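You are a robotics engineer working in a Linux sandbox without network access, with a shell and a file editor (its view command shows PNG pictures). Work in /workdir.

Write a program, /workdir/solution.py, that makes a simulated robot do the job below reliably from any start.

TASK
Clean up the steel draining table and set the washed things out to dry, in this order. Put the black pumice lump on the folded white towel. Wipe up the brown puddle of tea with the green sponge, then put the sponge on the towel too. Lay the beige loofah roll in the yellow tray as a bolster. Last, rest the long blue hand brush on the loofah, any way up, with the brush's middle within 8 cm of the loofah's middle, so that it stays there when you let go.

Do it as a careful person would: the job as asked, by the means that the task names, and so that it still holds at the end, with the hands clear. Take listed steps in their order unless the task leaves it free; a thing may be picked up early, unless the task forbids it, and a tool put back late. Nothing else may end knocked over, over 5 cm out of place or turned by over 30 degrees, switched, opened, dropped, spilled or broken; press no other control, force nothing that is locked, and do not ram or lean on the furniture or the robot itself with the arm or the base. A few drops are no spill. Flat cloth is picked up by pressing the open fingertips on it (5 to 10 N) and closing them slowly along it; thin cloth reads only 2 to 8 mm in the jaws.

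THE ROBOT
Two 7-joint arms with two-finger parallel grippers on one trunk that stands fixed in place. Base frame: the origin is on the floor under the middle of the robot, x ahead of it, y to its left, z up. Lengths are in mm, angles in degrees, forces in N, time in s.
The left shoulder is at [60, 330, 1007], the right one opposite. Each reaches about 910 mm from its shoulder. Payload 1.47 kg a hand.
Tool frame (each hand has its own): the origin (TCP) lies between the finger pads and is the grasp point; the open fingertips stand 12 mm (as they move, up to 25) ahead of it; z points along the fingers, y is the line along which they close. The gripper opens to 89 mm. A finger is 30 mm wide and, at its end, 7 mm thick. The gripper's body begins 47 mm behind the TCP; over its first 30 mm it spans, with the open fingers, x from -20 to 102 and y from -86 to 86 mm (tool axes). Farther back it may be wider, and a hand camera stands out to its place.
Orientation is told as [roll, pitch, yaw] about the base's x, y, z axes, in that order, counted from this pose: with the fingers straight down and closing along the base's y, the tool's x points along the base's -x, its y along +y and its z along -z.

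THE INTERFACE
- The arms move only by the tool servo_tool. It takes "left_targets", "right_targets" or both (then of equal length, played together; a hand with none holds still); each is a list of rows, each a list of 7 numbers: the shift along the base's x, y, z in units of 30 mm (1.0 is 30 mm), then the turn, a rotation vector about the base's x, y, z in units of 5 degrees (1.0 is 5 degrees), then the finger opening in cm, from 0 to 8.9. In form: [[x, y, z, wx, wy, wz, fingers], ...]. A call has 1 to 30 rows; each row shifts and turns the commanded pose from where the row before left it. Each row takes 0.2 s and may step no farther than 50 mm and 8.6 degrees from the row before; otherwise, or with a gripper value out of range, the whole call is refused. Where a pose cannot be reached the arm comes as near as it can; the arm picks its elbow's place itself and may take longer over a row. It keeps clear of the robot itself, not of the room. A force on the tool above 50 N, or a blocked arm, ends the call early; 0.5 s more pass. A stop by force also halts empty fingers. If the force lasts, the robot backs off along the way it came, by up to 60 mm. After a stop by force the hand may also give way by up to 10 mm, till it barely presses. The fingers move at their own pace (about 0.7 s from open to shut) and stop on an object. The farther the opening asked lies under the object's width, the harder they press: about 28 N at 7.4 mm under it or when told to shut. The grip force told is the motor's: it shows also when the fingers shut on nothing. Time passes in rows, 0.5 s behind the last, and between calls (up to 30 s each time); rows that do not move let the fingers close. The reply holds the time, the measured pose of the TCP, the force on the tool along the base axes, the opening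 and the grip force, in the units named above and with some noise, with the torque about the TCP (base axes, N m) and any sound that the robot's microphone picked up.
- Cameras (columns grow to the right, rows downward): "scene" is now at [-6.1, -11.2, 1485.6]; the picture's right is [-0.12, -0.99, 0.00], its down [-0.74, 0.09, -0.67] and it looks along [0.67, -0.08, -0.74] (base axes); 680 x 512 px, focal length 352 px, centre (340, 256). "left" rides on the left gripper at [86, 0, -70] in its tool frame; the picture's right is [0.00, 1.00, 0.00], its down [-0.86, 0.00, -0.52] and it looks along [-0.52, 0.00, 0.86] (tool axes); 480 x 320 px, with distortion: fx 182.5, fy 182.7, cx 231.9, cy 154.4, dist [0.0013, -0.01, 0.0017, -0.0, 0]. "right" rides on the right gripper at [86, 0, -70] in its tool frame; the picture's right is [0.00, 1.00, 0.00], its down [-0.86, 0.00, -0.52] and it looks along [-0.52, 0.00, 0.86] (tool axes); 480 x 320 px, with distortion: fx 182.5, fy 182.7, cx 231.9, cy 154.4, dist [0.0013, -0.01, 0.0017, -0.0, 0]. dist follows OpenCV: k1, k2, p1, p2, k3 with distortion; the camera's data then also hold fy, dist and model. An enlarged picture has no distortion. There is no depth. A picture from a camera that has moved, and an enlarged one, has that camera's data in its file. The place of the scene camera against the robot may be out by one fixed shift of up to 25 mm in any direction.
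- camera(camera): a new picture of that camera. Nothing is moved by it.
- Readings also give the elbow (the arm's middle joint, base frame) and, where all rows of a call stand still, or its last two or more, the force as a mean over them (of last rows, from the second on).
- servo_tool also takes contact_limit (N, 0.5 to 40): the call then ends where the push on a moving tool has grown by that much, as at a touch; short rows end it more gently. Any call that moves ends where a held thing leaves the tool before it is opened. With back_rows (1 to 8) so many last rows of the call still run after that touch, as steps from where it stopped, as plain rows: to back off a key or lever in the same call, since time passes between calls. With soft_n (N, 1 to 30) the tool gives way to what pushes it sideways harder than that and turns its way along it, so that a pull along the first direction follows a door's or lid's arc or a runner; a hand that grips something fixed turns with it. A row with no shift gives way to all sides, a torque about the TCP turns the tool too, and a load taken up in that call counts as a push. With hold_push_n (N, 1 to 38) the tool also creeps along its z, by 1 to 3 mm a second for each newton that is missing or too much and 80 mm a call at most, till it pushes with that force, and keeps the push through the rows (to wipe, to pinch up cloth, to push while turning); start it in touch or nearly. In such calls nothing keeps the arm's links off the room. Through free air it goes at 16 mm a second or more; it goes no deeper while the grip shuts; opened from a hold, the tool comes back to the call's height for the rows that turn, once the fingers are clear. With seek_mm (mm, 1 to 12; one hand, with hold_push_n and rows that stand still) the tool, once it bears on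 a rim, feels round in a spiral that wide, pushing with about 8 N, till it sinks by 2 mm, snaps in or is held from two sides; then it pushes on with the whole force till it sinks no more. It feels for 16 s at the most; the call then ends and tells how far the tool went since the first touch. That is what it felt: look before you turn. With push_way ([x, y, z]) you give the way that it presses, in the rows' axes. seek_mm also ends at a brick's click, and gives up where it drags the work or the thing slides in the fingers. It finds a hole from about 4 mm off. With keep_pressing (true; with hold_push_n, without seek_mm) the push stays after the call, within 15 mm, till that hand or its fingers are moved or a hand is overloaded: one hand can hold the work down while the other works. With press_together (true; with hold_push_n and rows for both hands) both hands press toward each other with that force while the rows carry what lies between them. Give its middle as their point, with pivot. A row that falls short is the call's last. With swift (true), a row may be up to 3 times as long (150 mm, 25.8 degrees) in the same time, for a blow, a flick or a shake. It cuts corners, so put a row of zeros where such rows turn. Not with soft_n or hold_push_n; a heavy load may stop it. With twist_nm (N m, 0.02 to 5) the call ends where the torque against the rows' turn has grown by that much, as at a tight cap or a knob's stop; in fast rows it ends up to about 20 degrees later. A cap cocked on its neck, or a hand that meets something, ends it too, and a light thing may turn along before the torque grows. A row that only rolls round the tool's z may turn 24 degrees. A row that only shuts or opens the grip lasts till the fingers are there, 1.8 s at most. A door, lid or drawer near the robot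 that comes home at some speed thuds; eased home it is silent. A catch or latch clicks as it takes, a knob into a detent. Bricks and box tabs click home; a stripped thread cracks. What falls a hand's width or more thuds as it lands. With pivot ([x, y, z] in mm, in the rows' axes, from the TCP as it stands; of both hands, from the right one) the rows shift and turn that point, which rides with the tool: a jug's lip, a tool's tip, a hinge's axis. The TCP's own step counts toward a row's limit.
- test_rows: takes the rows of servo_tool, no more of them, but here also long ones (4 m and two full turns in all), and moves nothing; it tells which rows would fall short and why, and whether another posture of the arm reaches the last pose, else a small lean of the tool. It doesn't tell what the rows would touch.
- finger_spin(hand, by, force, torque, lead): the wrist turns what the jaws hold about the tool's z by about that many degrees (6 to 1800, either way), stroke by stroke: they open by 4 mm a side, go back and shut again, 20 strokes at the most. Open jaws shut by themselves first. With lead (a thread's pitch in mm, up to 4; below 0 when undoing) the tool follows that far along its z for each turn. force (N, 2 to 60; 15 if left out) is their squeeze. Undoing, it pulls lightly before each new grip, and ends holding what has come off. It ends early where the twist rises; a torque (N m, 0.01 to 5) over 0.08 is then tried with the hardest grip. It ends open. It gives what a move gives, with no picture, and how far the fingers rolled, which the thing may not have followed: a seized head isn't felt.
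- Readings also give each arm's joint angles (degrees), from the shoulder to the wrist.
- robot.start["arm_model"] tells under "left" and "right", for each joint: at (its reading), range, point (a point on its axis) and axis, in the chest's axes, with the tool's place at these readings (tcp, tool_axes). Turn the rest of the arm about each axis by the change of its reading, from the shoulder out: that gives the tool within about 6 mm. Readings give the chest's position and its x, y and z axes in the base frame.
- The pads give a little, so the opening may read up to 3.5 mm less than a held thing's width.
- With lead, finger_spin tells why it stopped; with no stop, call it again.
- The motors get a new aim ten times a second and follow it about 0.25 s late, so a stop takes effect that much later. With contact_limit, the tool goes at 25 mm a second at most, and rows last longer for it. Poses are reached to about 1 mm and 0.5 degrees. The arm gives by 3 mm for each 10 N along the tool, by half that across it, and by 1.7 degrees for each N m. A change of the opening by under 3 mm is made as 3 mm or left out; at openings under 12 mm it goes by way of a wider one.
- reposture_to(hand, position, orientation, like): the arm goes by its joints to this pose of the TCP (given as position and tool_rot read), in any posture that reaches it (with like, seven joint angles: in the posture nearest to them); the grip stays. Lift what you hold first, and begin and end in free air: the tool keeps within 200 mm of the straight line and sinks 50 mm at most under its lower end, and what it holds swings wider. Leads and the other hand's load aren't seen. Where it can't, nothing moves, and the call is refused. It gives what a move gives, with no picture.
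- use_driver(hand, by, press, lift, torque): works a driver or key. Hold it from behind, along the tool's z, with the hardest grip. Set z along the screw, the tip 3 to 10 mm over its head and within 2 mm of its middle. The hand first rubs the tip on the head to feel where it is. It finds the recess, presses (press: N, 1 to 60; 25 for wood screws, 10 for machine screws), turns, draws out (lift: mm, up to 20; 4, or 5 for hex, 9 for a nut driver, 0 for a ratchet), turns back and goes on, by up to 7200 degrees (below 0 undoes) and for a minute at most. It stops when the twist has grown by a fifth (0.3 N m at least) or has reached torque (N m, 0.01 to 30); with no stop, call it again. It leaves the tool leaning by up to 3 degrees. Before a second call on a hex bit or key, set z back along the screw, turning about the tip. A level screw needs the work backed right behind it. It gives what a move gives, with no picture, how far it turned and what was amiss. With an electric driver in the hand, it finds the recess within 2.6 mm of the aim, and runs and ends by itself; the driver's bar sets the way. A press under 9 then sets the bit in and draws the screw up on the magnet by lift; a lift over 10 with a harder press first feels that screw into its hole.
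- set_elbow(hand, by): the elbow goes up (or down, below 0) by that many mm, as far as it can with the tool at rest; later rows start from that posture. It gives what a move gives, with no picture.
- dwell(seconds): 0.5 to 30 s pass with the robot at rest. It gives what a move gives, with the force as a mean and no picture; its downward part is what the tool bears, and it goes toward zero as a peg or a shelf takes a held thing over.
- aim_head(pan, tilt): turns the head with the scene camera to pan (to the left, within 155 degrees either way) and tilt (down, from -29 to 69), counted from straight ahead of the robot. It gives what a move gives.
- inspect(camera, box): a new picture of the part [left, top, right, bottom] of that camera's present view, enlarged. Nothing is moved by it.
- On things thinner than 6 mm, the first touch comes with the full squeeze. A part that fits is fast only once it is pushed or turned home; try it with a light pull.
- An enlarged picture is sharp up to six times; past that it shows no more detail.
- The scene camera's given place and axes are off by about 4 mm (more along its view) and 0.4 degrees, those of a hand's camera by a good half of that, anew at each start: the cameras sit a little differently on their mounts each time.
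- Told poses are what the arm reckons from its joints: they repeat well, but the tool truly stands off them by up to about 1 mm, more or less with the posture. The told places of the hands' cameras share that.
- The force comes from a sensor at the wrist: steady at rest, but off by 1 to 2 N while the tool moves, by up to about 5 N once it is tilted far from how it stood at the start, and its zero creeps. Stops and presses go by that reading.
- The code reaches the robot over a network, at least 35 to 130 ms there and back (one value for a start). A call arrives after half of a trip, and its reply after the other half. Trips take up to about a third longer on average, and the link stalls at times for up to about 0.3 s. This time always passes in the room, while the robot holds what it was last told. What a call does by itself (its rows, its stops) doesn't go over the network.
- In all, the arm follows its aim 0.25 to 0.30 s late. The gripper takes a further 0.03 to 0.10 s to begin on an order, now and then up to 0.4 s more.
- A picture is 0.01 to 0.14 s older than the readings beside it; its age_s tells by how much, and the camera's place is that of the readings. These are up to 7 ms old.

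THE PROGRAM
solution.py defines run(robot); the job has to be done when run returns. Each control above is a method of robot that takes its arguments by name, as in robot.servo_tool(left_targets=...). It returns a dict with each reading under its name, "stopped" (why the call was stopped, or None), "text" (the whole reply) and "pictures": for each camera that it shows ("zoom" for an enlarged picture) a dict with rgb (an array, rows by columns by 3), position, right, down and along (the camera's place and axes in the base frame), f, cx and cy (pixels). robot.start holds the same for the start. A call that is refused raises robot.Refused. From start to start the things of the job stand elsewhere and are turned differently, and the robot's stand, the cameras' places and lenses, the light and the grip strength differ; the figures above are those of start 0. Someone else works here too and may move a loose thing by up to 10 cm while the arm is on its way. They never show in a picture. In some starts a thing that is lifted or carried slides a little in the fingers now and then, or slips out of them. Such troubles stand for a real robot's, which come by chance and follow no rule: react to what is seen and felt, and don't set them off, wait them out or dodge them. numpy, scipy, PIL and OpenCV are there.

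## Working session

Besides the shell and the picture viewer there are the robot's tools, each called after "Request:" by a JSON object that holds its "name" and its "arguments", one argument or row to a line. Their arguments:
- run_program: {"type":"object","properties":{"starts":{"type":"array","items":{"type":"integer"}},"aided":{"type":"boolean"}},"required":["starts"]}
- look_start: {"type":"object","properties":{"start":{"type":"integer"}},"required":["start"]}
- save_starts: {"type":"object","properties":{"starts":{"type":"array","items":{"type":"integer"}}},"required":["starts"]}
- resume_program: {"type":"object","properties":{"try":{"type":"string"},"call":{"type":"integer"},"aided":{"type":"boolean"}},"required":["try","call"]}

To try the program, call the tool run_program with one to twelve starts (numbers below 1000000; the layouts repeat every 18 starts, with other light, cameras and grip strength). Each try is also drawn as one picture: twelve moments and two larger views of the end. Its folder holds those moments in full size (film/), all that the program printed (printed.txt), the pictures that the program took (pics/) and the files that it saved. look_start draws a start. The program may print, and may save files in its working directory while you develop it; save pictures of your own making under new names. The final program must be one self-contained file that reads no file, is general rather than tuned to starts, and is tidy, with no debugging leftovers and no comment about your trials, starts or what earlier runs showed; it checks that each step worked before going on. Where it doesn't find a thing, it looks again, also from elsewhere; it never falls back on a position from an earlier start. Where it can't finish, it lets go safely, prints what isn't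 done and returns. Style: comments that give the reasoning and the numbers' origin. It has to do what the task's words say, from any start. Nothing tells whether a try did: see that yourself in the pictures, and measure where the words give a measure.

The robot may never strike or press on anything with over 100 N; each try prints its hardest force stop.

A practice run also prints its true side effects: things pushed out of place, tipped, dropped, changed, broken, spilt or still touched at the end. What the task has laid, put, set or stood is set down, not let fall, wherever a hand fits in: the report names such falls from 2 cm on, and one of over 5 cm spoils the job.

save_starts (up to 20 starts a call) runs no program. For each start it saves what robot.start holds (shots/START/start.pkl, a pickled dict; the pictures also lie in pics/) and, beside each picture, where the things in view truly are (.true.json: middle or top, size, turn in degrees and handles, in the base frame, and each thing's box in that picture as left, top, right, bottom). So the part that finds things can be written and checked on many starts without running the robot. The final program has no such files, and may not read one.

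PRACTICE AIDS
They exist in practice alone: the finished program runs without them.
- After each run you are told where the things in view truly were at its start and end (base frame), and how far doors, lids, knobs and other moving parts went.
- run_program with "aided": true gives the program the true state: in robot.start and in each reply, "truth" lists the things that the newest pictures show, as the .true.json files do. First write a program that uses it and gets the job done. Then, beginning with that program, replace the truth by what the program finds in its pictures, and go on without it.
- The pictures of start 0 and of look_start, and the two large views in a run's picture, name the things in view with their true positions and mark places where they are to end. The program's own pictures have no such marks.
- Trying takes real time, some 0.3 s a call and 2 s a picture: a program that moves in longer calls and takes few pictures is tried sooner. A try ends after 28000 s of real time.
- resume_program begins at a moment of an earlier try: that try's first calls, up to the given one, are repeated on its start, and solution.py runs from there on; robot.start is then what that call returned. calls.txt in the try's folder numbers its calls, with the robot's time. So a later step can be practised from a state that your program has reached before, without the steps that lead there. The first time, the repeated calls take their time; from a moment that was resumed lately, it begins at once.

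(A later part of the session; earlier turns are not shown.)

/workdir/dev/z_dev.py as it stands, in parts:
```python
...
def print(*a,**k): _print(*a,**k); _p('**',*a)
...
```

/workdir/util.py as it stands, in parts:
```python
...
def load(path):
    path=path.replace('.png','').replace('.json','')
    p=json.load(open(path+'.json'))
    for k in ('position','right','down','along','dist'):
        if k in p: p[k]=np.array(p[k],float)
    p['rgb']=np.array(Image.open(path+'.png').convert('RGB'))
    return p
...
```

Request:
{"name": "run_program", "arguments": {
  "starts": [105,107,108,109,110,111,112,113,114,115,116,117],
  "aided": true
}}

```text
start 105: the program ran to its end; ended at 222 s after 101 calls; force stops 0; side effects: loofah on the floor; picture: runs/050_start105/film.png
truly, at the start (base frame, mm): pumice lump middle [462.0, 276.0, 874.0], turned -136.0 degrees; folded hand towel middle [716.0, -231.0, 887.0], turned 177.0 degrees; sponge middle [500.0, -70.0, 876.0]; loofah middle [696.0, 230.0, 891.0], turned 180.0 degrees; pocket finds tray inside top [705.0, 112.0, 864.0], turned 179.0 degrees; hand brush middle [807.0, -70.0, 899.0], turned 180.0 degrees; dosing cup middle [542.0, 300.0, 888.0], turned 180.0 degrees
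truly, at the end (base frame, mm): pumice lump middle [658.0, -234.0, 929.0], turned -176.0 degrees; folded hand towel middle [716.0, -231.0, 887.0], turned 177.0 degrees; sponge middle [762.0, -240.0, 931.0]; loofah middle [405.0, -82.0, 31.0], turned 163.0 degrees; pocket finds tray inside top [705.0, 112.0, 864.0], turned 179.0 degrees; hand brush middle [807.0, -70.0, 899.0], turned 180.0 degrees; dosing cup middle [542.0, 300.0, 888.0], turned 180.0 degrees
truly, parts that move: sensor soap dispenser pump rod slides from 0 (shut) to 13 (open) mm: -0 at the start, -0 to -0 on the way, -0 at the end; sensor soap dispenser power button slides from 0 (shut) to 3 (open) mm: -0 at the start, -0 to -0 on the way, -0 at the end; cold tap turns from 0 (shut) to 85 (open) degrees: -0 at the start, -0 to -0 on the way, -0 at the end; tap spout turns from 0 (shut) to 60 (open) degrees: 0 at the start, 0 to 0 on the way, 0 at the end
inject {'pumice': 1, 'loofah': 2} ['loofah', 'tray']
INJECTED slip of pumice at [459. 276. 908.]
Trying again: the held thing left the tool.
INJECTED wrong belief of loofah by 75
INJECTED wrong belief of tray by 97
INJECTED slip of loofah at [592. 182. 956.]
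Trying again: the loofah slipped out of the left hand.
Giving up: the loofah cannot be found.
Not done: lay the loofah in the tray; rest the brush on the loofah.
cpu 42 s, sim 222 s, 101 calls

start 107: the program ran to its end; ended at 611 s after 267 calls; force stops 0; side effects: none; picture: runs/050_start107/film.png
truly, at the start (base frame, mm): pumice lump middle [544.0, 224.0, 874.0], turned -15.0 degrees; folded hand towel middle [584.0, -192.0, 887.0], turned -9.0 degrees; sponge middle [500.0, -20.0, 876.0]; loofah middle [674.0, 338.0, 891.0], turned 118.0 degrees; pocket finds tray inside top [678.0, 130.0, 864.0], turned -90.0 degrees; hand brush middle [799.0, -20.0, 899.0], turned 180.0 degrees; dosing cup middle [534.0, 350.0, 888.0], turned 180.0 degrees; pocket finds tray middle [678.0, 130.0, 880.0], turned -90.0 degrees
truly, at the end (base frame, mm): pumice lump middle [542.0, -189.0, 929.0], turned 1.0 degrees; folded hand towel middle [583.0, -195.0, 887.0], turned -10.0 degrees; sponge middle [632.0, -204.0, 931.0]; loofah middle [681.0, 135.0, 895.0], turned 88.0 degrees; pocket finds tray inside top [679.0, 132.0, 864.0], turned -91.0 degrees; hand brush middle [678.0, 98.0, 954.0], turned 89.0 degrees; dosing cup middle [534.0, 350.0, 888.0], turned 180.0 degrees
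truly, parts that move: sensor soap dispenser pump rod slides from 0 (shut) to 13 (open) mm: -0 at the start, -0 to -0 on the way, -0 at the end; sensor soap dispenser power button slides from 0 (shut) to 3 (open) mm: -0 at the start, -0 to -0 on the way, -0 at the end; cold tap turns from 0 (shut) to 85 (open) degrees: -0 at the start, -0 to -0 on the way, -0 at the end; tap spout turns from 0 (shut) to 60 (open) degrees: 0 at the start, 0 to 0 on the way, 0 at the end
inject {'loofah': 2, 'brush': 2} ['pumice', 'towel']
INJECTED wrong belief of pumice by 97
INJECTED wrong belief of towel by 68
INJECTED slip of loofah at [674. 317. 985.]
Trying again: the loofah slipped out of the left hand.
INJECTED slip of brush at [704. -29. 992.]
Trying again: the brush slipped out of the right hand.
Trying again: stopped in row 8 (left hand): the force on the tool changed by as much as was asked; the commanded pose now lies on the row's line, as far along as the tool got.
Trying again: the brush slipped out of the right hand.
All done.
cpu 132 s, sim 611 s, 267 calls

start 108: the program ran to its end; ended at 325 s after 155 calls; force stops 0; side effects: dosing cup tipped; dosing cup was pushed out of place; picture: runs/050_start108/film.png
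truly, at the start (base frame, mm): pumice lump middle [646.0, 326.0, 874.0], turned 147.0 degrees; folded hand towel middle [666.0, -302.0, 887.0], turned -88.0 degrees; sponge middle [500.0, -120.0, 876.0]; loofah middle [719.0, 180.0, 891.0], turned 180.0 degrees; pocket finds tray inside top [735.0, 31.0, 864.0], turned -20.0 degrees; hand brush middle [830.0, -120.0, 899.0], turned 180.0 degrees; dosing cup middle [565.0, 250.0, 888.0], turned 180.0 degrees
truly, at the end (base frame, mm): pumice lump middle [680.0, -347.0, 929.0], turned -3.0 degrees; folded hand towel middle [666.0, -302.0, 887.0], turned -88.0 degrees; sponge middle [671.0, -251.0, 931.0]; loofah middle [735.0, 30.0, 895.0], turned 169.0 degrees; pocket finds tray inside top [735.0, 31.0, 864.0], turned -20.0 degrees; hand brush middle [787.0, 608.0, 580.0], turned -103.0 degrees; dosing cup middle [571.0, 340.0, 886.0], turned -169.0 degrees
truly, parts that move: sensor soap dispenser pump rod slides from 0 (shut) to 13 (open) mm: -0 at the start, -0 to -0 on the way, -0 at the end; sensor soap dispenser power button slides from 0 (shut) to 3 (open) mm: -0 at the start, -0 to -0 on the way, -0 at the end; cold tap turns from 0 (shut) to 85 (open) degrees: -0 at the start, -0 to -0 on the way, -0 at the end; tap spout turns from 0 (shut) to 60 (open) degrees: 0 at the start, 0 to 0 on the way, 0 at the end
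inject {'brush': 4, 'loofah': 2} ['towel', 'brush']
INJECTED wrong belief of towel by 75
INJECTED slip of loofah at [717. 174. 964.]
Trying again: the loofah slipped out of the left hand.
INJECTED wrong belief of brush by 46
INJECTED slip of brush at [ 626.  118. 1097.]
Trying again: the brush slipped out of the right hand.
Giving up: the brush cannot be found.
Not done: rest the brush on the loofah.
cpu 58 s, sim 325 s, 155 calls

start 109: the program ran to its end; ended at 1518 s after 714 calls; force stops 0; side effects: pressed on lift rack with the arm or base; picture: runs/050_start109/film.png
truly, at the start (base frame, mm): pumice lump middle [438.0, 420.0, 874.0], turned -66.0 degrees; folded hand towel middle [570.0, -200.0, 887.0], turned 180.0 degrees; sponge middle [500.0, -20.0, 876.0]; loofah middle [638.0, 357.0, 891.0], turned 65.0 degrees; pocket finds tray inside top [689.0, 123.0, 864.0], turned -96.0 degrees; hand brush middle [852.0, -143.0, 899.0], turned -116.0 degrees; dosing cup middle [516.0, 350.0, 888.0], turned 180.0 degrees; pocket finds tray middle [689.0, 123.0, 880.0], turned -96.0 degrees
truly, at the end (base frame, mm): pumice lump middle [518.0, -197.0, 929.0], turned 125.0 degrees; folded hand towel middle [570.0, -200.0, 887.0], turned 180.0 degrees; sponge middle [609.0, -201.0, 931.0]; loofah middle [724.0, 117.0, 895.0], turned -96.0 degrees; pocket finds tray inside top [690.0, 123.0, 864.0], turned -96.0 degrees; hand brush middle [655.0, 98.0, 914.0], turned 79.0 degrees; dosing cup middle [516.0, 350.0, 888.0], turned 180.0 degrees
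truly, parts that move: sensor soap dispenser pump rod slides from 0 (shut) to 13 (open) mm: -0 at the start, -0 to -0 on the way, -0 at the end; sensor soap dispenser power button slides from 0 (shut) to 3 (open) mm: -0 at the start, -0 to -0 on the way, -0 at the end; cold tap turns from 0 (shut) to 85 (open) degrees: -0 at the start, -0 to -0 on the way, -0 at the end; tap spout turns from 0 (shut) to 60 (open) degrees: 0 at the start, 0 to 0 on the way, 0 at the end; hot tap turns from 0 (shut) to 85 (open) degrees: 0 at the start, 0 to 0 on the way, 0 at the end; fuse box cover turns from 0 (shut) to 110 (open) degrees: 0 at the start, 0 to 0 on the way, 0 at the end
n: stopped in row 3 (right hand): the arm was blocked; the commanded pose is now the measured one.
Trying again: stopped in row 3 (right hand): the arm was blocked (forearm on something outside); the commanded pose is now the measured one.
Trying again: stopped in row 3 (right hand): the arm was blocked (forearm on something outside); the commanded pose is now the measured one.
Trying again: stopped in row 4 (right hand): the arm was blocked; the commanded pose is now the measured one.
Trying again: stopped in row 4 (right hand): the arm was blocked (forearm on something outside); the commanded pose is now the measured one.
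Trying again: stopped in row 7 (right hand): the arm was blocked; the commanded pose is now the measured one.
Trying again: stopped in row 4 (right hand): the arm was blocked (forearm on something outside); the commanded pose is now the measured one.
Trying again: stopped in row 4 (right hand): the arm was blocked; the commanded pose is now the measured one.
Trying again: stopped in row 5 (right hand): the arm was blocked (forearm on something outside); the commanded pose is now the measured one.
Trying again: stopped in row 17 (right hand): the arm was blocked; the commanded pose is now the measured one.
Trying again: stopped in row 17 (right hand): the arm was blocked; the commanded pose is now the measured one.
Trying again: stopped in row 3 (right hand): the arm was blocked (forearm on something outside); the commanded pose is now the measured one.
Trying again: stopped in row 4 (right hand): the arm was blocked; the commanded pose is now the measured one.
Trying again: stopped in row 5 (right hand): the arm was blocked; the commanded pose is now the measured one.
Trying again: stopped in row 17 (right hand): the arm was blocked (forearm on something outside); the commanded pose is now the measured one.
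Trying again: stopped in row 17 (right hand): the arm was blocked; the commanded pose is now the measured one.
Trying again: stopped in row 17 (right hand): the arm was blocked (forearm on something outside); the commanded pose is now the measured one.
Trying again: stopped in row 16 (right hand): the arm was blocked (forearm on something outside); the commanded pose is now the measured one.
Trying again: stopped in row 3 (right hand): the arm was blocked (forearm on something outside); the commanded pose is now the measured one.
Giving up after too many tries.
Not done: rest the brush on the loofah.
cpu 363 s, sim 1518 s, 714 calls

start 110: the program ran to its end; ended at 550 s after 238 calls; force stops 0; side effects: pumice was dropped, not set down; pumice lump was let fall 8 cm into its place; picture: runs/050_start110/film.png
truly, at the start (base frame, mm): pumice lump middle [560.0, 173.0, 874.0], turned 102.0 degrees; folded hand towel middle [741.0, -306.0, 887.0], turned -21.0 degrees; sponge middle [500.0, -120.0, 876.0]; loofah middle [685.0, 183.0, 891.0], turned 175.0 degrees; pocket finds tray inside top [713.0, 18.0, 864.0], turned -5.0 degrees; hand brush middle [788.0, -129.0, 899.0], turned 1.0 degrees; dosing cup middle [563.0, 250.0, 888.0], turned 180.0 degrees
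truly, at the end (base frame, mm): pumice lump middle [770.0, -12.0, 878.0], turned 4.0 degrees; folded hand towel middle [741.0, -306.0, 887.0], turned -21.0 degrees; sponge middle [500.0, -120.0, 876.0]; loofah middle [685.0, 183.0, 891.0], turned 175.0 degrees; pocket finds tray inside top [713.0, 17.0, 864.0], turned -5.0 degrees; hand brush middle [788.0, -129.0, 899.0], turned 1.0 degrees; dosing cup middle [563.0, 250.0, 888.0], turned 180.0 degrees
truly, parts that move: sensor soap dispenser pump rod slides from 0 (shut) to 13 (open) mm: -0 at the start, -0 to -0 on the way, -0 at the end; sensor soap dispenser power button slides from 0 (shut) to 3 (open) mm: -0 at the start, -0 to -0 on the way, -0 at the end
inject {'loofah': 2, 'pumice': 2} ['towel', 'pumice']
INJECTED wrong belief of pumice by 60
INJECTED wrong belief of towel by 88
INJECTED slip of pumice at [ 654.  -28. 1003.]
Trying again: the pumice slipped out of the right hand.
Trying again: the pumice is not to be seen where it was.
Trying again: the pumice is not to be seen where it was.
Trying again: the pumice is not to be seen where it was.
Trying again: the pumice is not to be seen where it was.
Trying again: the pumice is not to be seen where it was.
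Trying again: the pumice is not to be seen where it was.
Trying again: the pumice is not to be seen where it was.
Trying again: no way was found to move the pumice.
Trying again: the pumice is not to be seen where it was.
Trying again: the pumice is not to be seen where it was.
Trying again: the pumice is not to be seen where it was.
Giving up: again and again the pumice is not to be seen where it was.
Not done: put the pumice on the towel; wipe up the tea; put the sponge on the towel; lay the loofah in the tray; rest the brush on the loofah.
cpu 141 s, sim 550 s, 238 calls

start 111: the program ran to its end; ended at 367 s after 182 calls; force stops 0; side effects: none; picture: runs/050_start111/film.png
truly, at the start (base frame, mm): pumice lump middle [479.0, 217.0, 874.0], turned -128.0 degrees; folded hand towel middle [789.0, -249.0, 887.0], turned -109.0 degrees; sponge middle [500.0, -70.0, 876.0]; loofah middle [683.0, 186.0, 891.0], turned -1.0 degrees; pocket finds tray inside top [663.0, 52.0, 864.0], turned 5.0 degrees; hand brush middle [824.0, -70.0, 899.0], turned 180.0 degrees; dosing cup middle [559.0, 300.0, 888.0], turned 180.0 degrees; pocket finds tray middle [663.0, 52.0, 880.0], turned 5.0 degrees
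truly, at the end (base frame, mm): pumice lump middle [785.0, -295.0, 929.0], turned 176.0 degrees; folded hand towel middle [789.0, -249.0, 887.0], turned -109.0 degrees; sponge middle [812.0, -202.0, 931.0]; loofah middle [662.0, 59.0, 895.0], turned 5.0 degrees; hand brush middle [692.0, 58.0, 954.0], turned -175.0 degrees; dosing cup middle [559.0, 300.0, 888.0], turned 180.0 degrees
truly, parts that move: sensor soap dispenser pump rod slides from 0 (shut) to 13 (open) mm: -0 at the start, -0 to -0 on the way, -0 at the end; sensor soap dispenser power button slides from 0 (shut) to 3 (open) mm: -0 at the start, -0 to -0 on the way, -0 at the end
inject {'loofah': 3, 'sponge': 1} ['pumice', 'sponge']
INJECTED wrong belief of pumice by 51
INJECTED wrong belief of sponge by 73
INJECTED slip of sponge at [496. -76. 926.]
Trying again: the sponge slipped out of the right hand.
INJECTED slip of loofah at [661.  54. 948.]
Trying again: the loofah slipped out of the left hand.
All done.
cpu 59 s, sim 367 s, 182 calls

start 112: the program ran to its end; ended at 302 s after 150 calls; force stops 0; side effects: none; picture: runs/050_start112/film.png
truly, at the start (base frame, mm): pumice lump middle [558.0, 207.0, 874.0], turned 62.0 degrees; folded hand towel middle [643.0, -240.0, 887.0], turned 7.0 degrees; sponge middle [550.0, -70.0, 876.0]; loofah middle [720.0, 241.0, 891.0], turned 81.0 degrees; pocket finds tray inside top [747.0, 50.0, 864.0], turned -4.0 degrees; hand brush middle [804.0, -82.0, 899.0], turned 8.0 degrees; dosing cup middle [599.0, 300.0, 888.0], turned 180.0 degrees
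truly, at the end (base frame, mm): pumice lump middle [690.0, -233.0, 929.0], turned 11.0 degrees; folded hand towel middle [643.0, -240.0, 887.0], turned 7.0 degrees; sponge middle [594.0, -244.0, 931.0]; loofah middle [751.0, 51.0, 895.0], turned -5.0 degrees; hand brush middle [725.0, 53.0, 954.0], turned -4.0 degrees; dosing cup middle [599.0, 300.0, 888.0], turned 180.0 degrees
truly, parts that move: sensor soap dispenser pump rod slides from 0 (shut) to 13 (open) mm: -0 at the start, -0 to -0 on the way, -0 at the end; sensor soap dispenser power button slides from 0 (shut) to 3 (open) mm: -0 at the start, -0 to -0 on the way, -0 at the end
inject {'loofah': 1, 'pumice': 1} ['brush', 'loofah']
INJECTED slip of pumice at [556. 204. 917.]
Trying again: the pumice slipped out of the right hand.
INJECTED wrong belief of loofah by 61
INJECTED slip of loofah at [717. 234. 902.]
Trying again: the held thing left the tool.
INJECTED wrong belief of brush by 89
Trying again: no way was found to move the brush.
All done.
cpu 58 s, sim 302 s, 150 calls

start 113: the program ran to its end; ended at 369 s after 180 calls; force stops 0; side effects: none; picture: runs/050_start113/film.png
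truly, at the start (base frame, mm): pumice lump middle [560.0, 232.0, 874.0], turned -18.0 degrees; folded hand towel middle [611.0, -250.0, 887.0], turned 180.0 degrees; sponge middle [500.0, -70.0, 876.0]; loofah middle [711.0, 230.0, 891.0], turned 180.0 degrees; pocket finds tray inside top [736.0, 67.0, 864.0], turned 1.0 degrees; hand brush middle [831.0, -101.0, 899.0], turned -172.0 degrees; dosing cup middle [557.0, 300.0, 888.0], turned 180.0 degrees
truly, at the end (base frame, mm): pumice lump middle [652.0, -252.0, 929.0], turned 11.0 degrees; folded hand towel middle [611.0, -250.0, 887.0], turned 180.0 degrees; sponge middle [561.0, -251.0, 931.0]; loofah middle [736.0, 70.0, 895.0], turned 179.0 degrees; hand brush middle [762.0, 72.0, 954.0], turned 179.0 degrees; dosing cup middle [557.0, 300.0, 888.0], turned 180.0 degrees
truly, parts that move: sensor soap dispenser pump rod slides from 0 (shut) to 13 (open) mm: -0 at the start, -0 to -0 on the way, -0 at the end; sensor soap dispenser power button slides from 0 (shut) to 3 (open) mm: -0 at the start, -0 to -0 on the way, -0 at the end
inject {'loofah': 2, 'brush': 4} ['pumice', 'tray']
INJECTED wrong belief of pumice by 85
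INJECTED wrong belief of tray by 96
INJECTED slip of loofah at [703. 220. 963.]
Trying again: the loofah slipped out of the left hand.
INJECTED slip of brush at [ 632.  149. 1089.]
Trying again: the brush slipped out of the right hand.
All done.
cpu 63 s, sim 369 s, 180 calls

start 114: the program ran to its end; ended at 407 s after 188 calls; force stops 0; side effects: none; picture: runs/050_start114/film.png
truly, at the start (base frame, mm): pumice lump middle [593.0, 107.0, 874.0], turned 120.0 degrees; folded hand towel middle [687.0, -247.0, 887.0], turned -172.0 degrees; sponge middle [500.0, -70.0, 876.0]; loofah middle [681.0, 296.0, 891.0], turned 72.0 degrees; pocket finds tray inside top [712.0, 80.0, 864.0], turned -90.0 degrees; hand brush middle [754.0, -92.0, 899.0], turned 6.0 degrees; dosing cup middle [568.0, 300.0, 888.0], turned 180.0 degrees
truly, at the end (base frame, mm): pumice lump middle [641.0, -258.0, 929.0], turned -179.0 degrees; folded hand towel middle [687.0, -248.0, 887.0], turned -172.0 degrees; sponge middle [734.0, -248.0, 931.0]; loofah middle [709.0, 89.0, 895.0], turned -83.0 degrees; pocket finds tray inside top [712.0, 79.0, 864.0], turned -90.0 degrees; hand brush middle [711.0, 63.0, 954.0], turned 97.0 degrees; dosing cup middle [568.0, 300.0, 888.0], turned 180.0 degrees
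truly, parts that move: sensor soap dispenser pump rod slides from 0 (shut) to 13 (open) mm: -0 at the start, -0 to -0 on the way, -0 at the end; sensor soap dispenser power button slides from 0 (shut) to 3 (open) mm: -0 at the start, -0 to -0 on the way, -0 at the end; cold tap turns from 0 (shut) to 85 (open) degrees: -0 at the start, -0 to -0 on the way, -0 at the end
inject {'loofah': 1, 'brush': 3} ['tray', 'brush']
INJECTED slip of loofah at [684. 291. 949.]
Trying again: the loofah slipped out of the left hand.
INJECTED wrong belief of tray by 84
INJECTED wrong belief of brush by 82
Trying again: no way was found to move the brush.
INJECTED slip of brush at [ 759.  -98. 1020.]
Trying again: the brush slipped out of the right hand.
All done.
cpu 83 s, sim 407 s, 188 calls

start 115: the program ran to its end; ended at 94 s after 40 calls; force stops 0; side effects: pumice on the floor; pumice was dropped, not set down; picture: runs/050_start115/film.png
truly, at the start (base frame, mm): pumice lump middle [500.0, 266.0, 874.0], turned 157.0 degrees; folded hand towel middle [571.0, -208.0, 887.0], turned -2.0 degrees; sponge middle [550.0, -20.0, 876.0]; loofah middle [690.0, 381.0, 891.0], turned 93.0 degrees; pocket finds tray inside top [729.0, 151.0, 864.0], turned 40.0 degrees; hand brush middle [854.0, -20.0, 899.0], turned 180.0 degrees; dosing cup middle [589.0, 350.0, 888.0], turned 180.0 degrees
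truly, at the end (base frame, mm): pumice lump middle [232.0, -327.0, 14.0], turned -90.0 degrees; folded hand towel middle [571.0, -208.0, 887.0], turned -2.0 degrees; sponge middle [550.0, -20.0, 876.0]; loofah middle [690.0, 381.0, 891.0], turned 93.0 degrees; pocket finds tray inside top [729.0, 151.0, 864.0], turned 40.0 degrees; hand brush middle [854.0, -20.0, 899.0], turned 180.0 degrees; dosing cup middle [589.0, 350.0, 888.0], turned 180.0 degrees
truly, parts that move: sensor soap dispenser pump rod slides from 0 (shut) to 13 (open) mm: -0 at the start, -0 to -0 on the way, -0 at the end; sensor soap dispenser power button slides from 0 (shut) to 3 (open) mm: -0 at the start, -0 to -0 on the way, -0 at the end
inject {'pumice': 1, 'loofah': 2} ['tray', 'brush']
INJECTED slip of pumice at [499. 268. 938.]
Trying again: the pumice slipped out of the left hand.
Giving up: the pumice cannot be found.
Not done: put the pumice on the towel; wipe up the tea; put the sponge on the towel; lay the loofah in the tray; rest the brush on the loofah.
cpu 19 s, sim 94 s, 40 calls

start 116: the program ran to its end; ended at 339 s after 164 calls; force stops 0; side effects: none; picture: runs/050_start116/film.png
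truly, at the start (base frame, mm): pumice lump middle [554.0, 175.0, 874.0], turned 89.0 degrees; folded hand towel middle [612.0, -250.0, 887.0], turned 180.0 degrees; sponge middle [500.0, -70.0, 876.0]; loofah middle [654.0, 328.0, 891.0], turned 79.0 degrees; pocket finds tray inside top [678.0, 52.0, 864.0], turned -12.0 degrees; hand brush middle [778.0, -113.0, 899.0], turned 179.0 degrees; dosing cup middle [558.0, 300.0, 888.0], turned 180.0 degrees
truly, at the end (base frame, mm): pumice lump middle [659.0, -253.0, 929.0], turned 4.0 degrees; folded hand towel middle [612.0, -250.0, 887.0], turned 180.0 degrees; sponge middle [557.0, -251.0, 931.0]; loofah middle [678.0, 53.0, 895.0], turned 169.0 degrees; hand brush middle [705.0, 47.0, 954.0], turned 169.0 degrees; dosing cup middle [558.0, 300.0, 888.0], turned 180.0 degrees
truly, parts that move: sensor soap dispenser pump rod slides from 0 (shut) to 13 (open) mm: -0 at the start, -0 to -0 on the way, -0 at the end; sensor soap dispenser power button slides from 0 (shut) to 3 (open) mm: -0 at the start, -0 to -0 on the way, -0 at the end; cold tap turns from 0 (shut) to 85 (open) degrees: -0 at the start, -0 to -0 on the way, -0 at the end; tap spout turns from 0 (shut) to 60 (open) degrees: 0 at the start, 0 to 0 on the way, 0 at the end
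inject {'sponge': 3, 'pumice': 1} ['loofah', 'sponge']
INJECTED slip of pumice at [556. 173. 910.]
Trying again: the pumice slipped out of the right hand.
INJECTED wrong belief of sponge by 72
INJECTED slip of sponge at [478.  14. 923.]
Trying again: the sponge slipped out of the right hand.
INJECTED wrong belief of loofah by 49
All done.
cpu 56 s, sim 339 s, 164 calls

start 117: the program ran to its end; ended at 429 s after 200 calls; force stops 0; side effects: none; picture: runs/050_start117/film.png
truly, at the start (base frame, mm): pumice lump middle [547.0, 166.0, 874.0], turned -37.0 degrees; folded hand towel middle [643.0, -270.0, 887.0], turned -164.0 degrees; sponge middle [500.0, -70.0, 876.0]; loofah middle [699.0, 258.0, 891.0], turned -73.0 degrees; pocket finds tray inside top [709.0, 50.0, 864.0], turned 180.0 degrees; hand brush middle [814.0, -70.0, 899.0], turned 180.0 degrees; dosing cup middle [549.0, 300.0, 888.0], turned 180.0 degrees
truly, at the end (base frame, mm): pumice lump middle [599.0, -282.0, 932.0], turned 174.0 degrees; folded hand towel middle [643.0, -270.0, 887.0], turned -164.0 degrees; sponge middle [682.0, -258.0, 931.0]; loofah middle [727.0, 59.0, 895.0], turned -15.0 degrees; hand brush middle [698.0, 65.0, 954.0], turned -14.0 degrees; dosing cup middle [549.0, 300.0, 888.0], turned 180.0 degrees
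truly, parts that move: sensor soap dispenser pump rod slides from 0 (shut) to 13 (open) mm: -0 at the start, -0 to -0 on the way, -0 at the end; sensor soap dispenser power button slides from 0 (shut) to 3 (open) mm: -0 at the start, -0 to -0 on the way, -0 at the end; cold tap turns from 0 (shut) to 85 (open) degrees: -0 at the start, -0 to -0 on the way, -0 at the end; tap spout turns from 0 (shut) to 60 (open) degrees: 0 at the start, 0 to 0 on the way, 0 at the end
inject {'brush': 3, 'pumice': 2} ['pumice', 'tray']
INJECTED wrong belief of pumice by 42
INJECTED slip of pumice at [ 567.  103. 1003.]
Trying again: the pumice slipped out of the right hand.
INJECTED wrong belief of tray by 77
INJECTED slip of brush at [ 641.   12. 1067.]
Trying again: the brush slipped out of the right hand.
All done.
cpu 80 s, sim 429 s, 200 calls
```

```bash
cd /workdir; f(){ awk -v a=$2 -v b=$3 '{n=substr($0,2,3)+0; if(n>=a&&n<=b)print}' runs/$1/trace.txt | grep -v "fingers.*0\.[0-9] N" | sed 's/ soa[^ ]*//; s/ dis[^ ]*//; s/ cup[^ ]*//; s/ pum[^ ]*//; s/ spo[^ ]*//;s/ tow[^ ]*//' | cut -c1-175; }; grep -n "inject\|INJ" runs/050_start109/trace.txt; grep -m3 "STOP\|PRESS" runs/050_start109/trace.txt | cut -c1-150; grep PRESS runs/050_start109/trace.txt | tail -3; f 050_start109 75 235 | head -90
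```

```text
1:[  0   0.0] ** inject {'sponge': 1, 'brush': 2} ['sponge', 'loofah']
16:[ 31  66.7] ** INJECTED wrong belief of sponge by 61
23:[ 43  88.4] ** INJECTED slip of sponge at [500. -18. 923.]
41:[ 80 152.3] ** INJECTED wrong belief of loofah by 96
62:[121 247.0] ** INJECTED slip of brush at [ 790. -218.  981.]
[153 325.8]   STOP stopped in row 18 (right hand): the arm was blocked; the commanded pose is now the measured one
[191 409.4]   STOP stopped in row 17 (right hand): the arm was blocked (forearm on something outside); the commanded pose is now the measured one
[530 1172.1]   PRESS 43.0
[530 1172.1]   PRESS 43.0
[536 1180.6]   PRESS 85.0
[ 76 146.4]   touch gap 10.0
[ 80 152.3]   see 2 -201, 931] bru tra loo
[ 80 152.3] ** INJECTED wrong belief of loofah by 96
[ 80 152.3] route loofah 4.8 L[x28 w61 lean21 st584 tw65 b93] tray L[x28 w61 lean21 st535 tw85 b88] (689,123,894)
[ 84 162.3]   see 2 bru(40,-10,-21|-4) tra loo(9,17,-0|1)
[ 84 162.3] route loofah 1.6 L[x-2 w61 lean12 st506 tw64 b98] tray L[x-2 w61 lean12 st585 tw-72 b98] (689,123,894)
[ 87 169.2]   see 2 bru(40,-10,-21|-4) tra loo
[ 87 169.2] route loofah 1.6 L[x-2 w61 lean12 st497 tw66 b99] tray L[x-2 w61 lean12 st585 tw-72 b98] (689,123,894)
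[ 90 173.5]   see 2 bru(40,-10,-21|-4) tra loo
[ 94 182.7]   fingers left 52 -> 60.8, 22.3 N (638,353,898)
[ 95 184.9] route loofah 1.3 L[x-2 w61 lean12 st498 tw66 b99] tray L[x-2 w61 lean12 st585 tw-72 b98] (689,123,894)
[ 99 194.8]   see 2 bru(40,-10,-21|-4) tra loo#(0,1,-0|1)
[102 202.7]   touch gap -0.3
[106 207.2]   see 2 bru(40,-10,-21|-4) tra loo->[689, 122, 895]
[106 207.2] route brush 16.0 R[x97 w63 lean42 st626 tw66 b77] meet(686,37,1025)-164 R[x97 w63 lean50 st421 tw-24 b65] L[x48 w36 lean60 st477 tw27 b76]
[111 223.4]   see 2 bru tra loo
[111 223.4] route brush 11.5 R[x99 w36 lean42 st609 tw68 b82] meet(687,-43,1105)-164 R[x99 w36 lean90 st373 tw-15 b62] L[x51 w36 lean90 st451 tw16 b44]
[114 230.3]   see 2 bru tra loo(9,4,-0|2)
[118 239.9]   fingers right 26 -> 35.9, 27.5 N (809,-230,919)
[119 242.1] route brush 5.4 R[x99 w36 lean42 st610 tw68 b82] meet(687,-43,1105)-164 R[x99 w36 lean90 st373 tw-15 b62] L[x51 w36 lean90 st451 tw16 b44]
[121 247.0] ** INJECTED slip of brush at [ 790. -218.  981.]
[123 250.7] ** Trying again: the brush slipped out of the right hand.
[125 250.7]   see 2 bru(5,3,0|3)->[764, -104, 890] tra loo
[125 250.7]   EXAMINE loofah
[132 266.6]   see 3 bru(5,3,0|3) tra loo(-5,-0,-0|0)
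[132 266.6] route brush 12.9 R[x30 w36 lean25 st602 tw58 b87] table R[x30 w36 lean25 st465 tw-32 b81] (637,-44,890)
[137 282.7]   see 2 bru tra loo(-5,-0,-0|0)
[141 292.4]   fingers right 26 -> 35.9, 26.7 N (755,-135,896)
[142 294.6] route brush 10.0 R[x30 w36 lean25 st599 tw58 b87] table R[x30 w36 lean25 st465 tw-32 b81] (637,-44,890)
[145 304.7]   see 2 bru#(-1,-1,0|-0) tra loo(-5,-0,-0|0)
[148 312.1]   touch gap 1.1
[152 317.6]   see 2 bru->[639, -42, 890] tra loo
[152 317.6] route brush 1.3 L[x51 w36 lean15 st537 tw38 b90] loofah L[x51 w36 lean17 st584 tw-74 b102] (684,94,954)
[153 325.8]   STOP stopped in row 18 (right hand): the arm was blocked; the commanded pose is now the measured one
[153 325.8] ** Trying again: stopped in row 18 (right hand): the arm was blocked; the commanded pose is now the measured one.
[154 325.8]   see 1 bru tra loo
[154 325.8] route brush 1.3 L[x51 w36 lean15 st537 tw38 b90] loofah L[x51 w36 lean17 st584 tw-74 b102] (684,94,954)
[158 334.3]   see 2 bru tra? loo
[162 344.0]   fingers left 26 -> 35.9, 25.1 N (584,-44,894)
[163 346.1] route brush 1.1 L[x51 w36 lean15 st532 tw38 b90] loofah L[x51 w36 lean17 st584 tw-74 b102] (684,94,954)
[163 346.1]   ridge along -0.0 lateral -5.1 yaw 0.1
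[166 352.0]   see 2 bru#(0,5,0|-0) tra loo
[169 359.4]   touch gap 1.0
[173 364.8]   see 2 bru(-28,-31,34|7)->[660, 82, 920] tra? loo->[719, 120, 895]
[173 364.8]   EXAMINE brush
[178 373.4]   see 3 bru(-8,-0,10|3) tra? loo
[182 383.3]   see 1 bru(-8,-0,10|3) tra? loo?
[185 388.5]   see 2 bru(-6,6,14|2) tra? loo
[190 400.2]   see 2 bru(-6,6,14|2) tra loo
[191 409.4]   STOP stopped in row 17 (right hand): the arm was blocked (forearm on something outside); the commanded pose is now the measured one
[191 409.4] ** Trying again: stopped in row 17 (right hand): the arm was blocked (forearm on something outside); the commanded pose is now the measured one.
[192 409.4]   see 1 bru(-3,-1,10|11) tra? loo?
[193 409.4]   see 1 bru(-3,-1,10|11) tra? loo?
[196 415.8]   see 2 bru(-6,6,13|3) tra? loo
[201 427.3]   see 2 bru(-4,3,7|3) tra loo
[208 444.6]   see 2 bru(-4,-1,10|12) tra? loo
[212 456.0] ** Trying again: stopped in row 10 (left hand): the force on the tool changed by as much as was asked; the commanded pose now lies on the row's line, as far along 
[214 456.0]   see 2 bru(1,2,10|11)->[655, 79, 920] tra? loo(-7,2,-0|-1)
[217 465.1]   see 1 bru(1,2,10|11) tra? loo?(-7,2,-0|-1)
[220 470.4]   see 2 bru(-6,4,15|4) tra? loo
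[225 482.4]   see 2 bru(-6,4,15|4) tra loo
[229 496.2]   see 2 bru(-5,4,15|5) tra? loo(-7,1,-0|-0)
[235 509.6] ** Trying again: the left hand got no proper hold.
```

```bash
cd /workdir && python3 - <<'E'
import pickle,glob,numpy as np,os
R=pickle.load(open('runs/050_start109/rec.pkl','rb')); print(R['looks'][0]['table'][:3,3].round())
for i,(n,kw,r) in enumerate(R['log'],1):
    if n in('servo_tool','set_elbow','reposture_to') and (100<=i<=160 or 183<=i<=196) and (n!='servo_tool' or 'right_targets' in kw):
        print(i,n,len(kw.get('right_targets',[])),np.round(r['right_position']),np.round(r['right_tool_rot']),np.round(r['right_elbow']),np.round(r['right_joint angles']),(r['stopped'] or '')[:50])
print()
# how far out the right elbow gets in the ordinary runs
for d in sorted(glob.glob('runs/04[45]_*/rec.pkl')+glob.glob('runs/050_*/rec.pkl')+glob.glob('runs/046_*/rec.pkl')):
    R=pickle.load(open(d,'rb')); T=R['looks'][0]['table']
    E=np.array([r['right_elbow'] for n,kw,r in R['log'] if 'right_elbow' in r]); y=((E-T[:3,3])@T[:3,:3])[:,1]
    sh=((np.array([60,-330,1007])-T[:3,3])@T[:3,:3])[1]
    print(d.split('/')[1][4:],'sh %.0f'%sh,'elb %.0f'%y.min(),'n',sum(n=='set_elbow' for n,_,_ in R['log']),'blk',sum('blocked' in (r.get('stopped') or '') for _,_,r in R['log']),end=' | ')
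E
```

```text
[696.  77. 860.]
108 servo_tool 12 [ 643. -346. 1011.] [  -6.   10. -148.] [ 199. -323. 1270.] [  9.  18. -18.  89.  17.  71. -45.] 
109 servo_tool 11 [ 804. -291.  966.] [   0.   42. -120.] [ 305. -366. 1172.] [ -9.  46.   4.  62.  41.  61. -84.] 
112 servo_tool 5 [ 779. -291.  993.] [  -0.   42. -117.] [ 289. -364. 1194.] [ -9.  41.   2.  65.  42.  65. -86.] 
115 servo_tool 2 [ 780. -291.  993.] [  -0.   42. -117.] [ 289. -364. 1194.] [ -9.  41.   2.  65.  42.  65. -86.] 
116 servo_tool 5 [ 792. -263.  960.] [   0.   42. -116.] [ 302. -356. 1178.] [ -7.  45.   3.  64.  43.  62. -87.] 
117 servo_tool 13 [ 809. -230.  919.] [   0.   42. -116.] [ 320. -344. 1152.] [ -4.  51.   4.  61.  42.  57. -86.] 
118 servo_tool 2 [ 809. -230.  919.] [   0.   42. -116.] [ 320. -344. 1151.] [ -4.  51.   4.  60.  42.  57. -86.] 
119 servo_tool 8 [ 809. -231.  969.] [   0.   42. -116.] [ 315. -345. 1160.] [ -4.  49.   4.  56.  40.  62. -82.] 
120 servo_tool 5 [ 790. -218.  981.] [  -7.   46. -127.] [ 294. -345. 1191.] [ -5.  42.   5.  68.  46.  57. -79.] 
121 servo_tool 2 [ 790. -218.  981.] [  -7.   46. -127.] [ 294. -345. 1191.] [ -5.  42.   5.  68.  46.  57. -79.] 
122 servo_tool 2 [ 790. -218.  981.] [  -7.   46. -127.] [ 294. -345. 1191.] [ -5.  42.   5.  68.  46.  57. -79.] 
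123 servo_tool 10 [ 762. -276. 1043.] [  -7.   46. -127.] [ 265. -364. 1220.] [-10.  34.   4.  70.  45.  66. -79.] 
126 servo_tool 11 [ 612. -337. 1063.] [  -7.   10. -151.] [ 165. -332. 1285.] [  5.  11. -12.  90.  14.  76. -39.] 
127 servo_tool 11 [ 341. -448. 1097.] [ -0.   0. 160.] [ -65. -334. 1277.] [ -4. -35. -13. 126.  -7.  88.   5.] 
135 servo_tool 21 [ 742. -167.  985.] [   0.   24. -112.] [ 279. -298. 1206.] [  9.  38.  -3.  66.  26.  66. -70.] 
138 servo_tool 2 [ 741. -167.  985.] [   0.   24. -112.] [ 279. -298. 1206.] [  9.  38.  -3.  66.  26.  66. -70.] 
139 servo_tool 5 [ 748. -155.  944.] [   0.   24. -112.] [ 288. -293. 1194.] [ 10.  41.  -2.  68.  26.  61. -70.] 
140 servo_tool 13 [ 755. -134.  895.] [  -0.   25. -112.] [ 302. -284. 1174.] [ 11.  46.  -1.  68.  26.  56. -71.] 
141 servo_tool 2 [ 755. -135.  896.] [  -0.   25. -112.] [ 302. -285. 1174.] [ 11.  46.  -1.  68.  26.  56. -71.] 
142 servo_tool 8 [ 755. -134.  945.] [  -0.   25. -112.] [ 297. -287. 1182.] [ 11.  44.  -1.  63.  25.  62. -68.] 
143 servo_tool 23 [606. -45. 954.] [  -0.   25. -179.] [ 156. -244. 1275.] [ 50.  16. -22. 108. -10.  36.  37.] 
146 servo_tool 1 [607. -44. 938.] [   0.   25. -180.] [ 161. -238. 1272.] [ 50.  18. -22. 109. -10.  34.  38.] 
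147 servo_tool 9 [607. -43. 908.] [   0.   24. -179.] [ 169. -230. 1265.] [ 50.  20. -21. 111. -10.  30.  38.] 
148 servo_tool 18 [607. -43. 896.] [   0.   25. -179.] [ 173. -226. 1262.] [ 50.  21. -21. 111. -10.  28.  39.] stopped in row 11 (right hand): the force on the t
149 servo_tool 10 [607. -43. 896.] [   0.   25. -179.] [ 172. -227. 1262.] [ 50.  21. -21. 112. -10.  27.  39.] 
150 servo_tool 10 [569. -44. 977.] [   0.   25. -179.] [ 130. -268. 1290.] [ 54.   8. -22. 114. -16.  38.  42.] 
153 servo_tool 18 [ 356. -422. 1090.] [ -1.   2. 162.] [ -67. -448. 1249.] [ 33. -44. -33. 126. -22.  90.  26.] stopped in row 18 (right hand): the arm was blocke
156 set_elbow 0 [ 357. -422. 1089.] [ -1.   2. 162.] [ -67. -448. 1249.] [ 33. -44. -33. 126. -22.  90.  26.] 
187 set_elbow 0 [ 357. -422. 1089.] [ -1.   2. 162.] [ -67. -448. 1249.] [ 33. -44. -33. 126. -22.  90.  26.] 
188 servo_tool 17 [ 648. -124. 1100.] [   0.   15. -180.] [ 182. -246. 1265.] [ 45.  21. -32.  76.   7.  72.  15.] 
191 servo_tool 17 [ 350. -438. 1096.] [ -0.   1. 162.] [ -69. -434. 1254.] [ 29. -42. -32. 125. -21.  92.  22.] stopped in row 17 (right hand): the arm was blocke

start72 sh -303 elb -367 n 2 blk 0 | start73 sh -397 elb -443 n 2 blk 0 | start74 sh -295 elb -352 n 3 blk 0 | start75 sh -351 elb -492 n 10 blk 0 | start77 sh -351 elb -371 n 5 blk 0 | start81 sh -357 elb -383 n 6 blk 0 | start82 sh -274 elb -330 n 5 blk 0 | start83 sh -302 elb -354 n 3 blk 0 | start85 sh -343 elb -367 n 2 blk 0 | start86 sh -363 elb -462 n 4 blk 0 | start87 sh -354 elb -409 n 3 blk 0 | start88 sh -304 elb -352 n 6 blk 0 | start1001 sh -296 elb -376 n 4 blk 0 | start10010 sh -301 elb -348 n 3 blk 0 | start11011 sh -350 elb -467 n 3 blk 0 | start12012 sh -349 elb -516 n 3 blk 0 | start2002 sh -353 elb -548 n 2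 blk 0 | start3003 sh -344 elb -470 n 6 blk 0 | start4004 sh -346 elb -379 n 2 blk 0 | start5005 sh -399 elb -448 n 3 blk 0 | start6006 sh -301 elb -445 n 5 blk 0 | start7007 sh -348 elb -481 n 9 blk 0 | start8008 sh -307 elb -357 n 3 blk 0 | start9009 sh -354 elb -455 n 9 blk 0 | start100 sh -261 elb -323 n 5 blk 0 | start101 sh -303 elb -405 n 4 blk 0 | start102 sh -296 elb -379 n 5 blk 0 | start103 sh -351 elb -357 n 2 blk 0 | start104 sh -358 elb -380 n 2 blk 0 | start105 sh -357 elb -474 n 4 blk 0 | start106 sh -304 elb -323 n 2 blk 0 | start107 sh -399 elb -415 n 2 blk 0 | start105 sh -356 elb -380 n 0 blk 0 | start107 sh -399 elb -391 n 4 blk 0 | start108 sh -300 elb -352 n 2 blk 0 | start109 sh -401 elb -540 n 46 blk 29 | start110 sh -301 elb -331 n 0 blk 0 | start111 sh -359 elb -539 n 11 blk 0 | start112 sh -353 elb -558 n 2 blk 0 | start113 sh -350 elb -388 n 3 blk 0 | start114 sh -346 elb -521 n 5 blk 0 | start115 sh -403 elb -380 n 0 blk 0 | start116 sh -358 elb -408 n 4 blk 0 | start117 sh -354 elb -373 n 4 blk 0 | 
```

View /workdir/runs/050_start109/film.png

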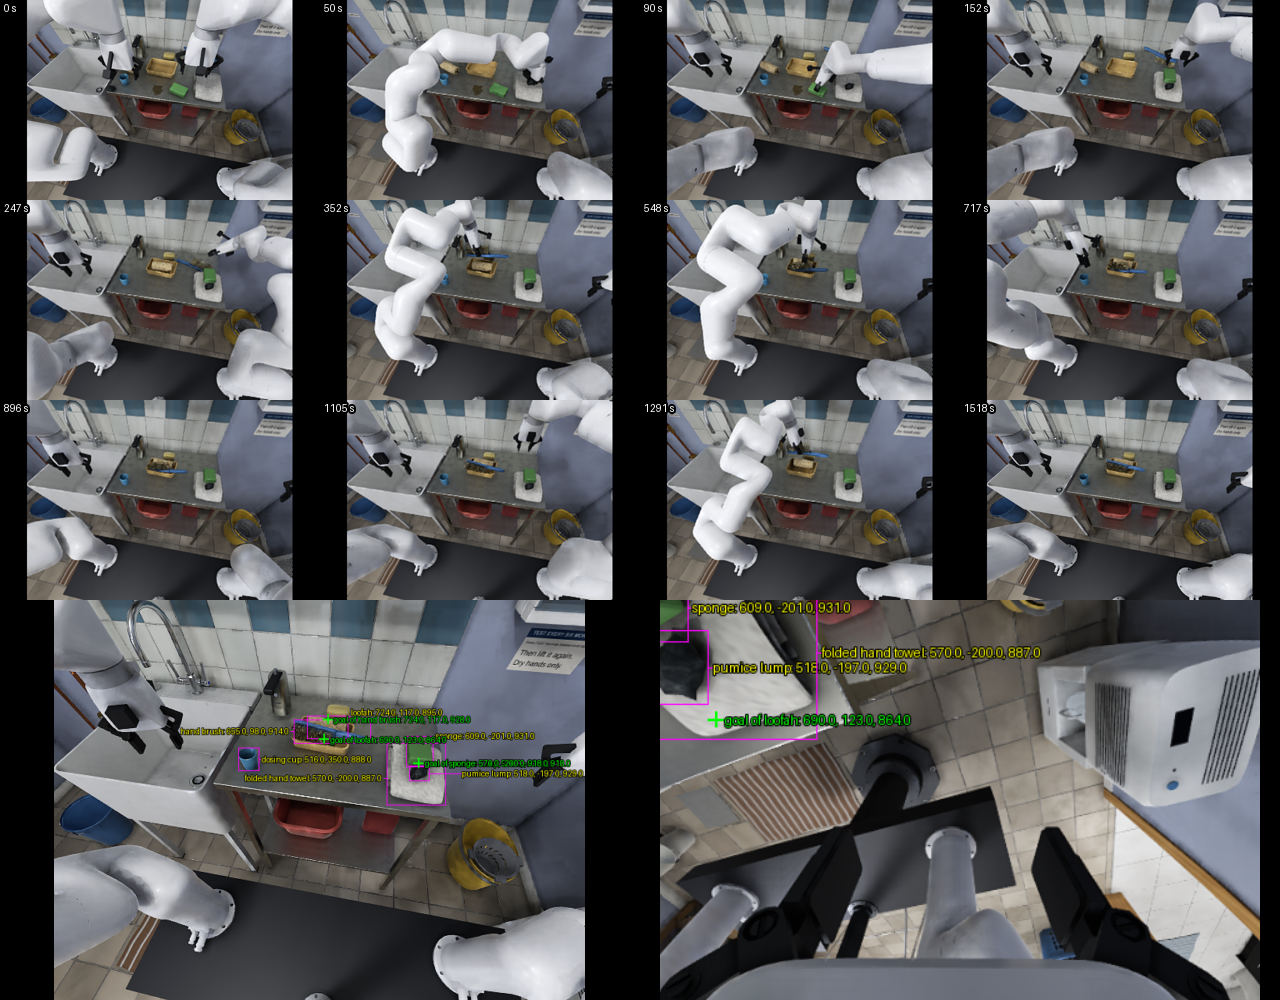

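```bash
cd /workdir && python3 - <<'E'
import pickle,glob,numpy as np,os
np.set_printoptions(suppress=True,linewidth=200)
I=lambda v:np.round(v).astype(int).tolist()
for d in sorted(glob.glob('runs/04[456]_*/rec.pkl')+glob.glob('runs/050_*/rec.pkl')):
    R=pickle.load(open(d,'rb')); T=R['looks'][0]['table']; prev=R['start']; k=0
    for i,(n,kw,r) in enumerate(R['log'],1):
        if 'right_elbow' not in r: continue
        e=(np.array(r['right_elbow'])-T[:3,3])@T[:3,:3]
        moved=np.abs(np.subtract(r['right_elbow'],prev['right_elbow'])).max()>15
        pe=(np.array(prev['right_elbow'])-T[:3,3])@T[:3,:3]
        if (e[1]<-475 and moved or n=='set_elbow' and kw['hand']=='right' and pe[1]<-475) and k<4:
            k+=1; print(d.split('/')[1][4:],i,n[:5],len(kw.get('right_targets',[])),'elb',I(pe),'->',I(e),'tcp',I(r['right_position']),I(r['right_tool_rot']),'j',I(prev['right_joint angles'][:3]),I(r['right_joint angles'][:3]),(r['stopped'] or '')[30:50])
        prev=r
R=pickle.load(open('runs/050_start109/rec.pkl','rb'))
print(R['log'][155][2]['text'][-300:])
E
```

```text
start75 96 servo 7 elb [-478, -370, 397] -> [-446, -492, 326] tcp [626, -1, 1073] [-71, 9, 160] j [-21, 25, 49] [-48, 52, 89] 
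start75 97 set_e 0 elb [-446, -492, 326] -> [-522, -354, 421] tcp [626, -1, 1072] [-71, 9, 161] j [-48, 52, 89] [-19, 14, 44] 
start12012 94 servo 8 elb [-454, -355, 387] -> [-460, -516, 325] tcp [732, -181, 1072] [-74, 16, 134] j [-10, 27, 29] [-57, 52, 85] 
start12012 95 set_e 0 elb [-460, -516, 325] -> [-497, -391, 410] tcp [732, -181, 1072] [-74, 16, 134] j [-57, 52, 85] [-34, 20, 48] 
start2002 94 servo 11 elb [-497, -383, 378] -> [-522, -548, 305] tcp [693, -206, 1104] [-90, 0, 123] j [-19, 31, 39] [-63, 56, 81] 
start2002 95 set_e 0 elb [-522, -548, 305] -> [-518, -403, 390] tcp [694, -206, 1105] [-90, 0, 123] j [-63, 56, 81] [-24, 26, 22] 
start7007 113 servo 7 elb [-493, -357, 406] -> [-507, -481, 378] tcp [659, -121, 1062] [-68, 18, 149] j [-16, 21, 36] [-62, 38, 90] 
start7007 114 set_e 0 elb [-507, -481, 378] -> [-540, -397, 423] tcp [659, -120, 1062] [-68, 18, 149] j [-62, 38, 90] [-53, 16, 72] 
start109 153 servo 18 elb [-569, -340, 430] -> [-768, -518, 389] tcp [356, -422, 1090] [-1, 2, 162] j [54, 8, -22] [33, -44, -33] : the arm was blocke
start109 191 servo 17 elb [-517, -318, 405] -> [-770, -505, 394] tcp [350, -438, 1096] [0, 1, 162] j [45, 21, -32] [29, -42, -32] : the arm was blocke
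start109 202 servo 17 elb [-515, -320, 405] -> [-775, -505, 390] tcp [340, -448, 1098] [0, 0, 160] j [44, 21, -30] [28, -43, -32] 
start109 203 set_e 0 elb [-775, -505, 390] -> [-768, -414, 415] tcp [341, -448, 1097] [0, 0, 160] j [28, -43, -32] [0, -35, -16] 
start111 146 servo 7 elb [-483, -375, 405] -> [-476, -539, 327] tcp [593, -58, 1043] [-72, 9, 160] j [-21, 22, 47] [-62, 53, 95] 
start111 147 set_e 0 elb [-476, -539, 327] -> [-541, -401, 428] tcp [593, -58, 1044] [-71, 10, 160] j [-62, 53, 95] [-57, 14, 77] 
start111 160 servo 5 elb [-598, -449, 429] -> [-690, -476, 414] tcp [474, -218, 1074] [-68, -1, 162] j [-103, 18, 103] [-135, 32, 131] 
start111 161 set_e 0 elb [-690, -476, 414] -> [-680, -380, 440] tcp [474, -218, 1074] [-68, -1, 162] j [-135, 32, 131] [-175, 20, 163] 
start112 119 servo 11 elb [-500, -383, 377] -> [-522, -558, 287] tcp [698, -205, 1106] [-90, 0, 123] j [-20, 31, 41] [-63, 61, 85] 
start112 120 set_e 0 elb [-522, -558, 287] -> [-522, -437, 380] tcp [698, -206, 1105] [-90, 0, 123] j [-63, 61, 85] [-38, 30, 40] 
start114 139 servo 9 elb [-511, -411, 410] -> [-666, -521, 386] tcp [518, -293, 1083] [-21, 20, 160] j [-48, 22, 66] [-114, 42, 128] 
start114 140 set_e 0 elb [-666, -521, 386] -> [-695, -404, 433] tcp [518, -293, 1084] [-21, 19, 160] j [-114, 42, 128] [-152, 25, 155] 
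0.1
right_joint angles: [33.4, -43.8, -33.0, 126.5, -22.1, 90.3, 25.7]
right_elbow: [-66.9, -448.0, 1249.0]
the right forearm leant on something, up to 6 N
chest position: [0.1, -0.2, 1007.2]
chest axes: [[1.0, 0.0, 0.0], [0.0, 1.0, 0.0], [0.0, 0.0, 1.0]]
head pan, tilt: [10.4, 54.8]
stops so far: 1
```

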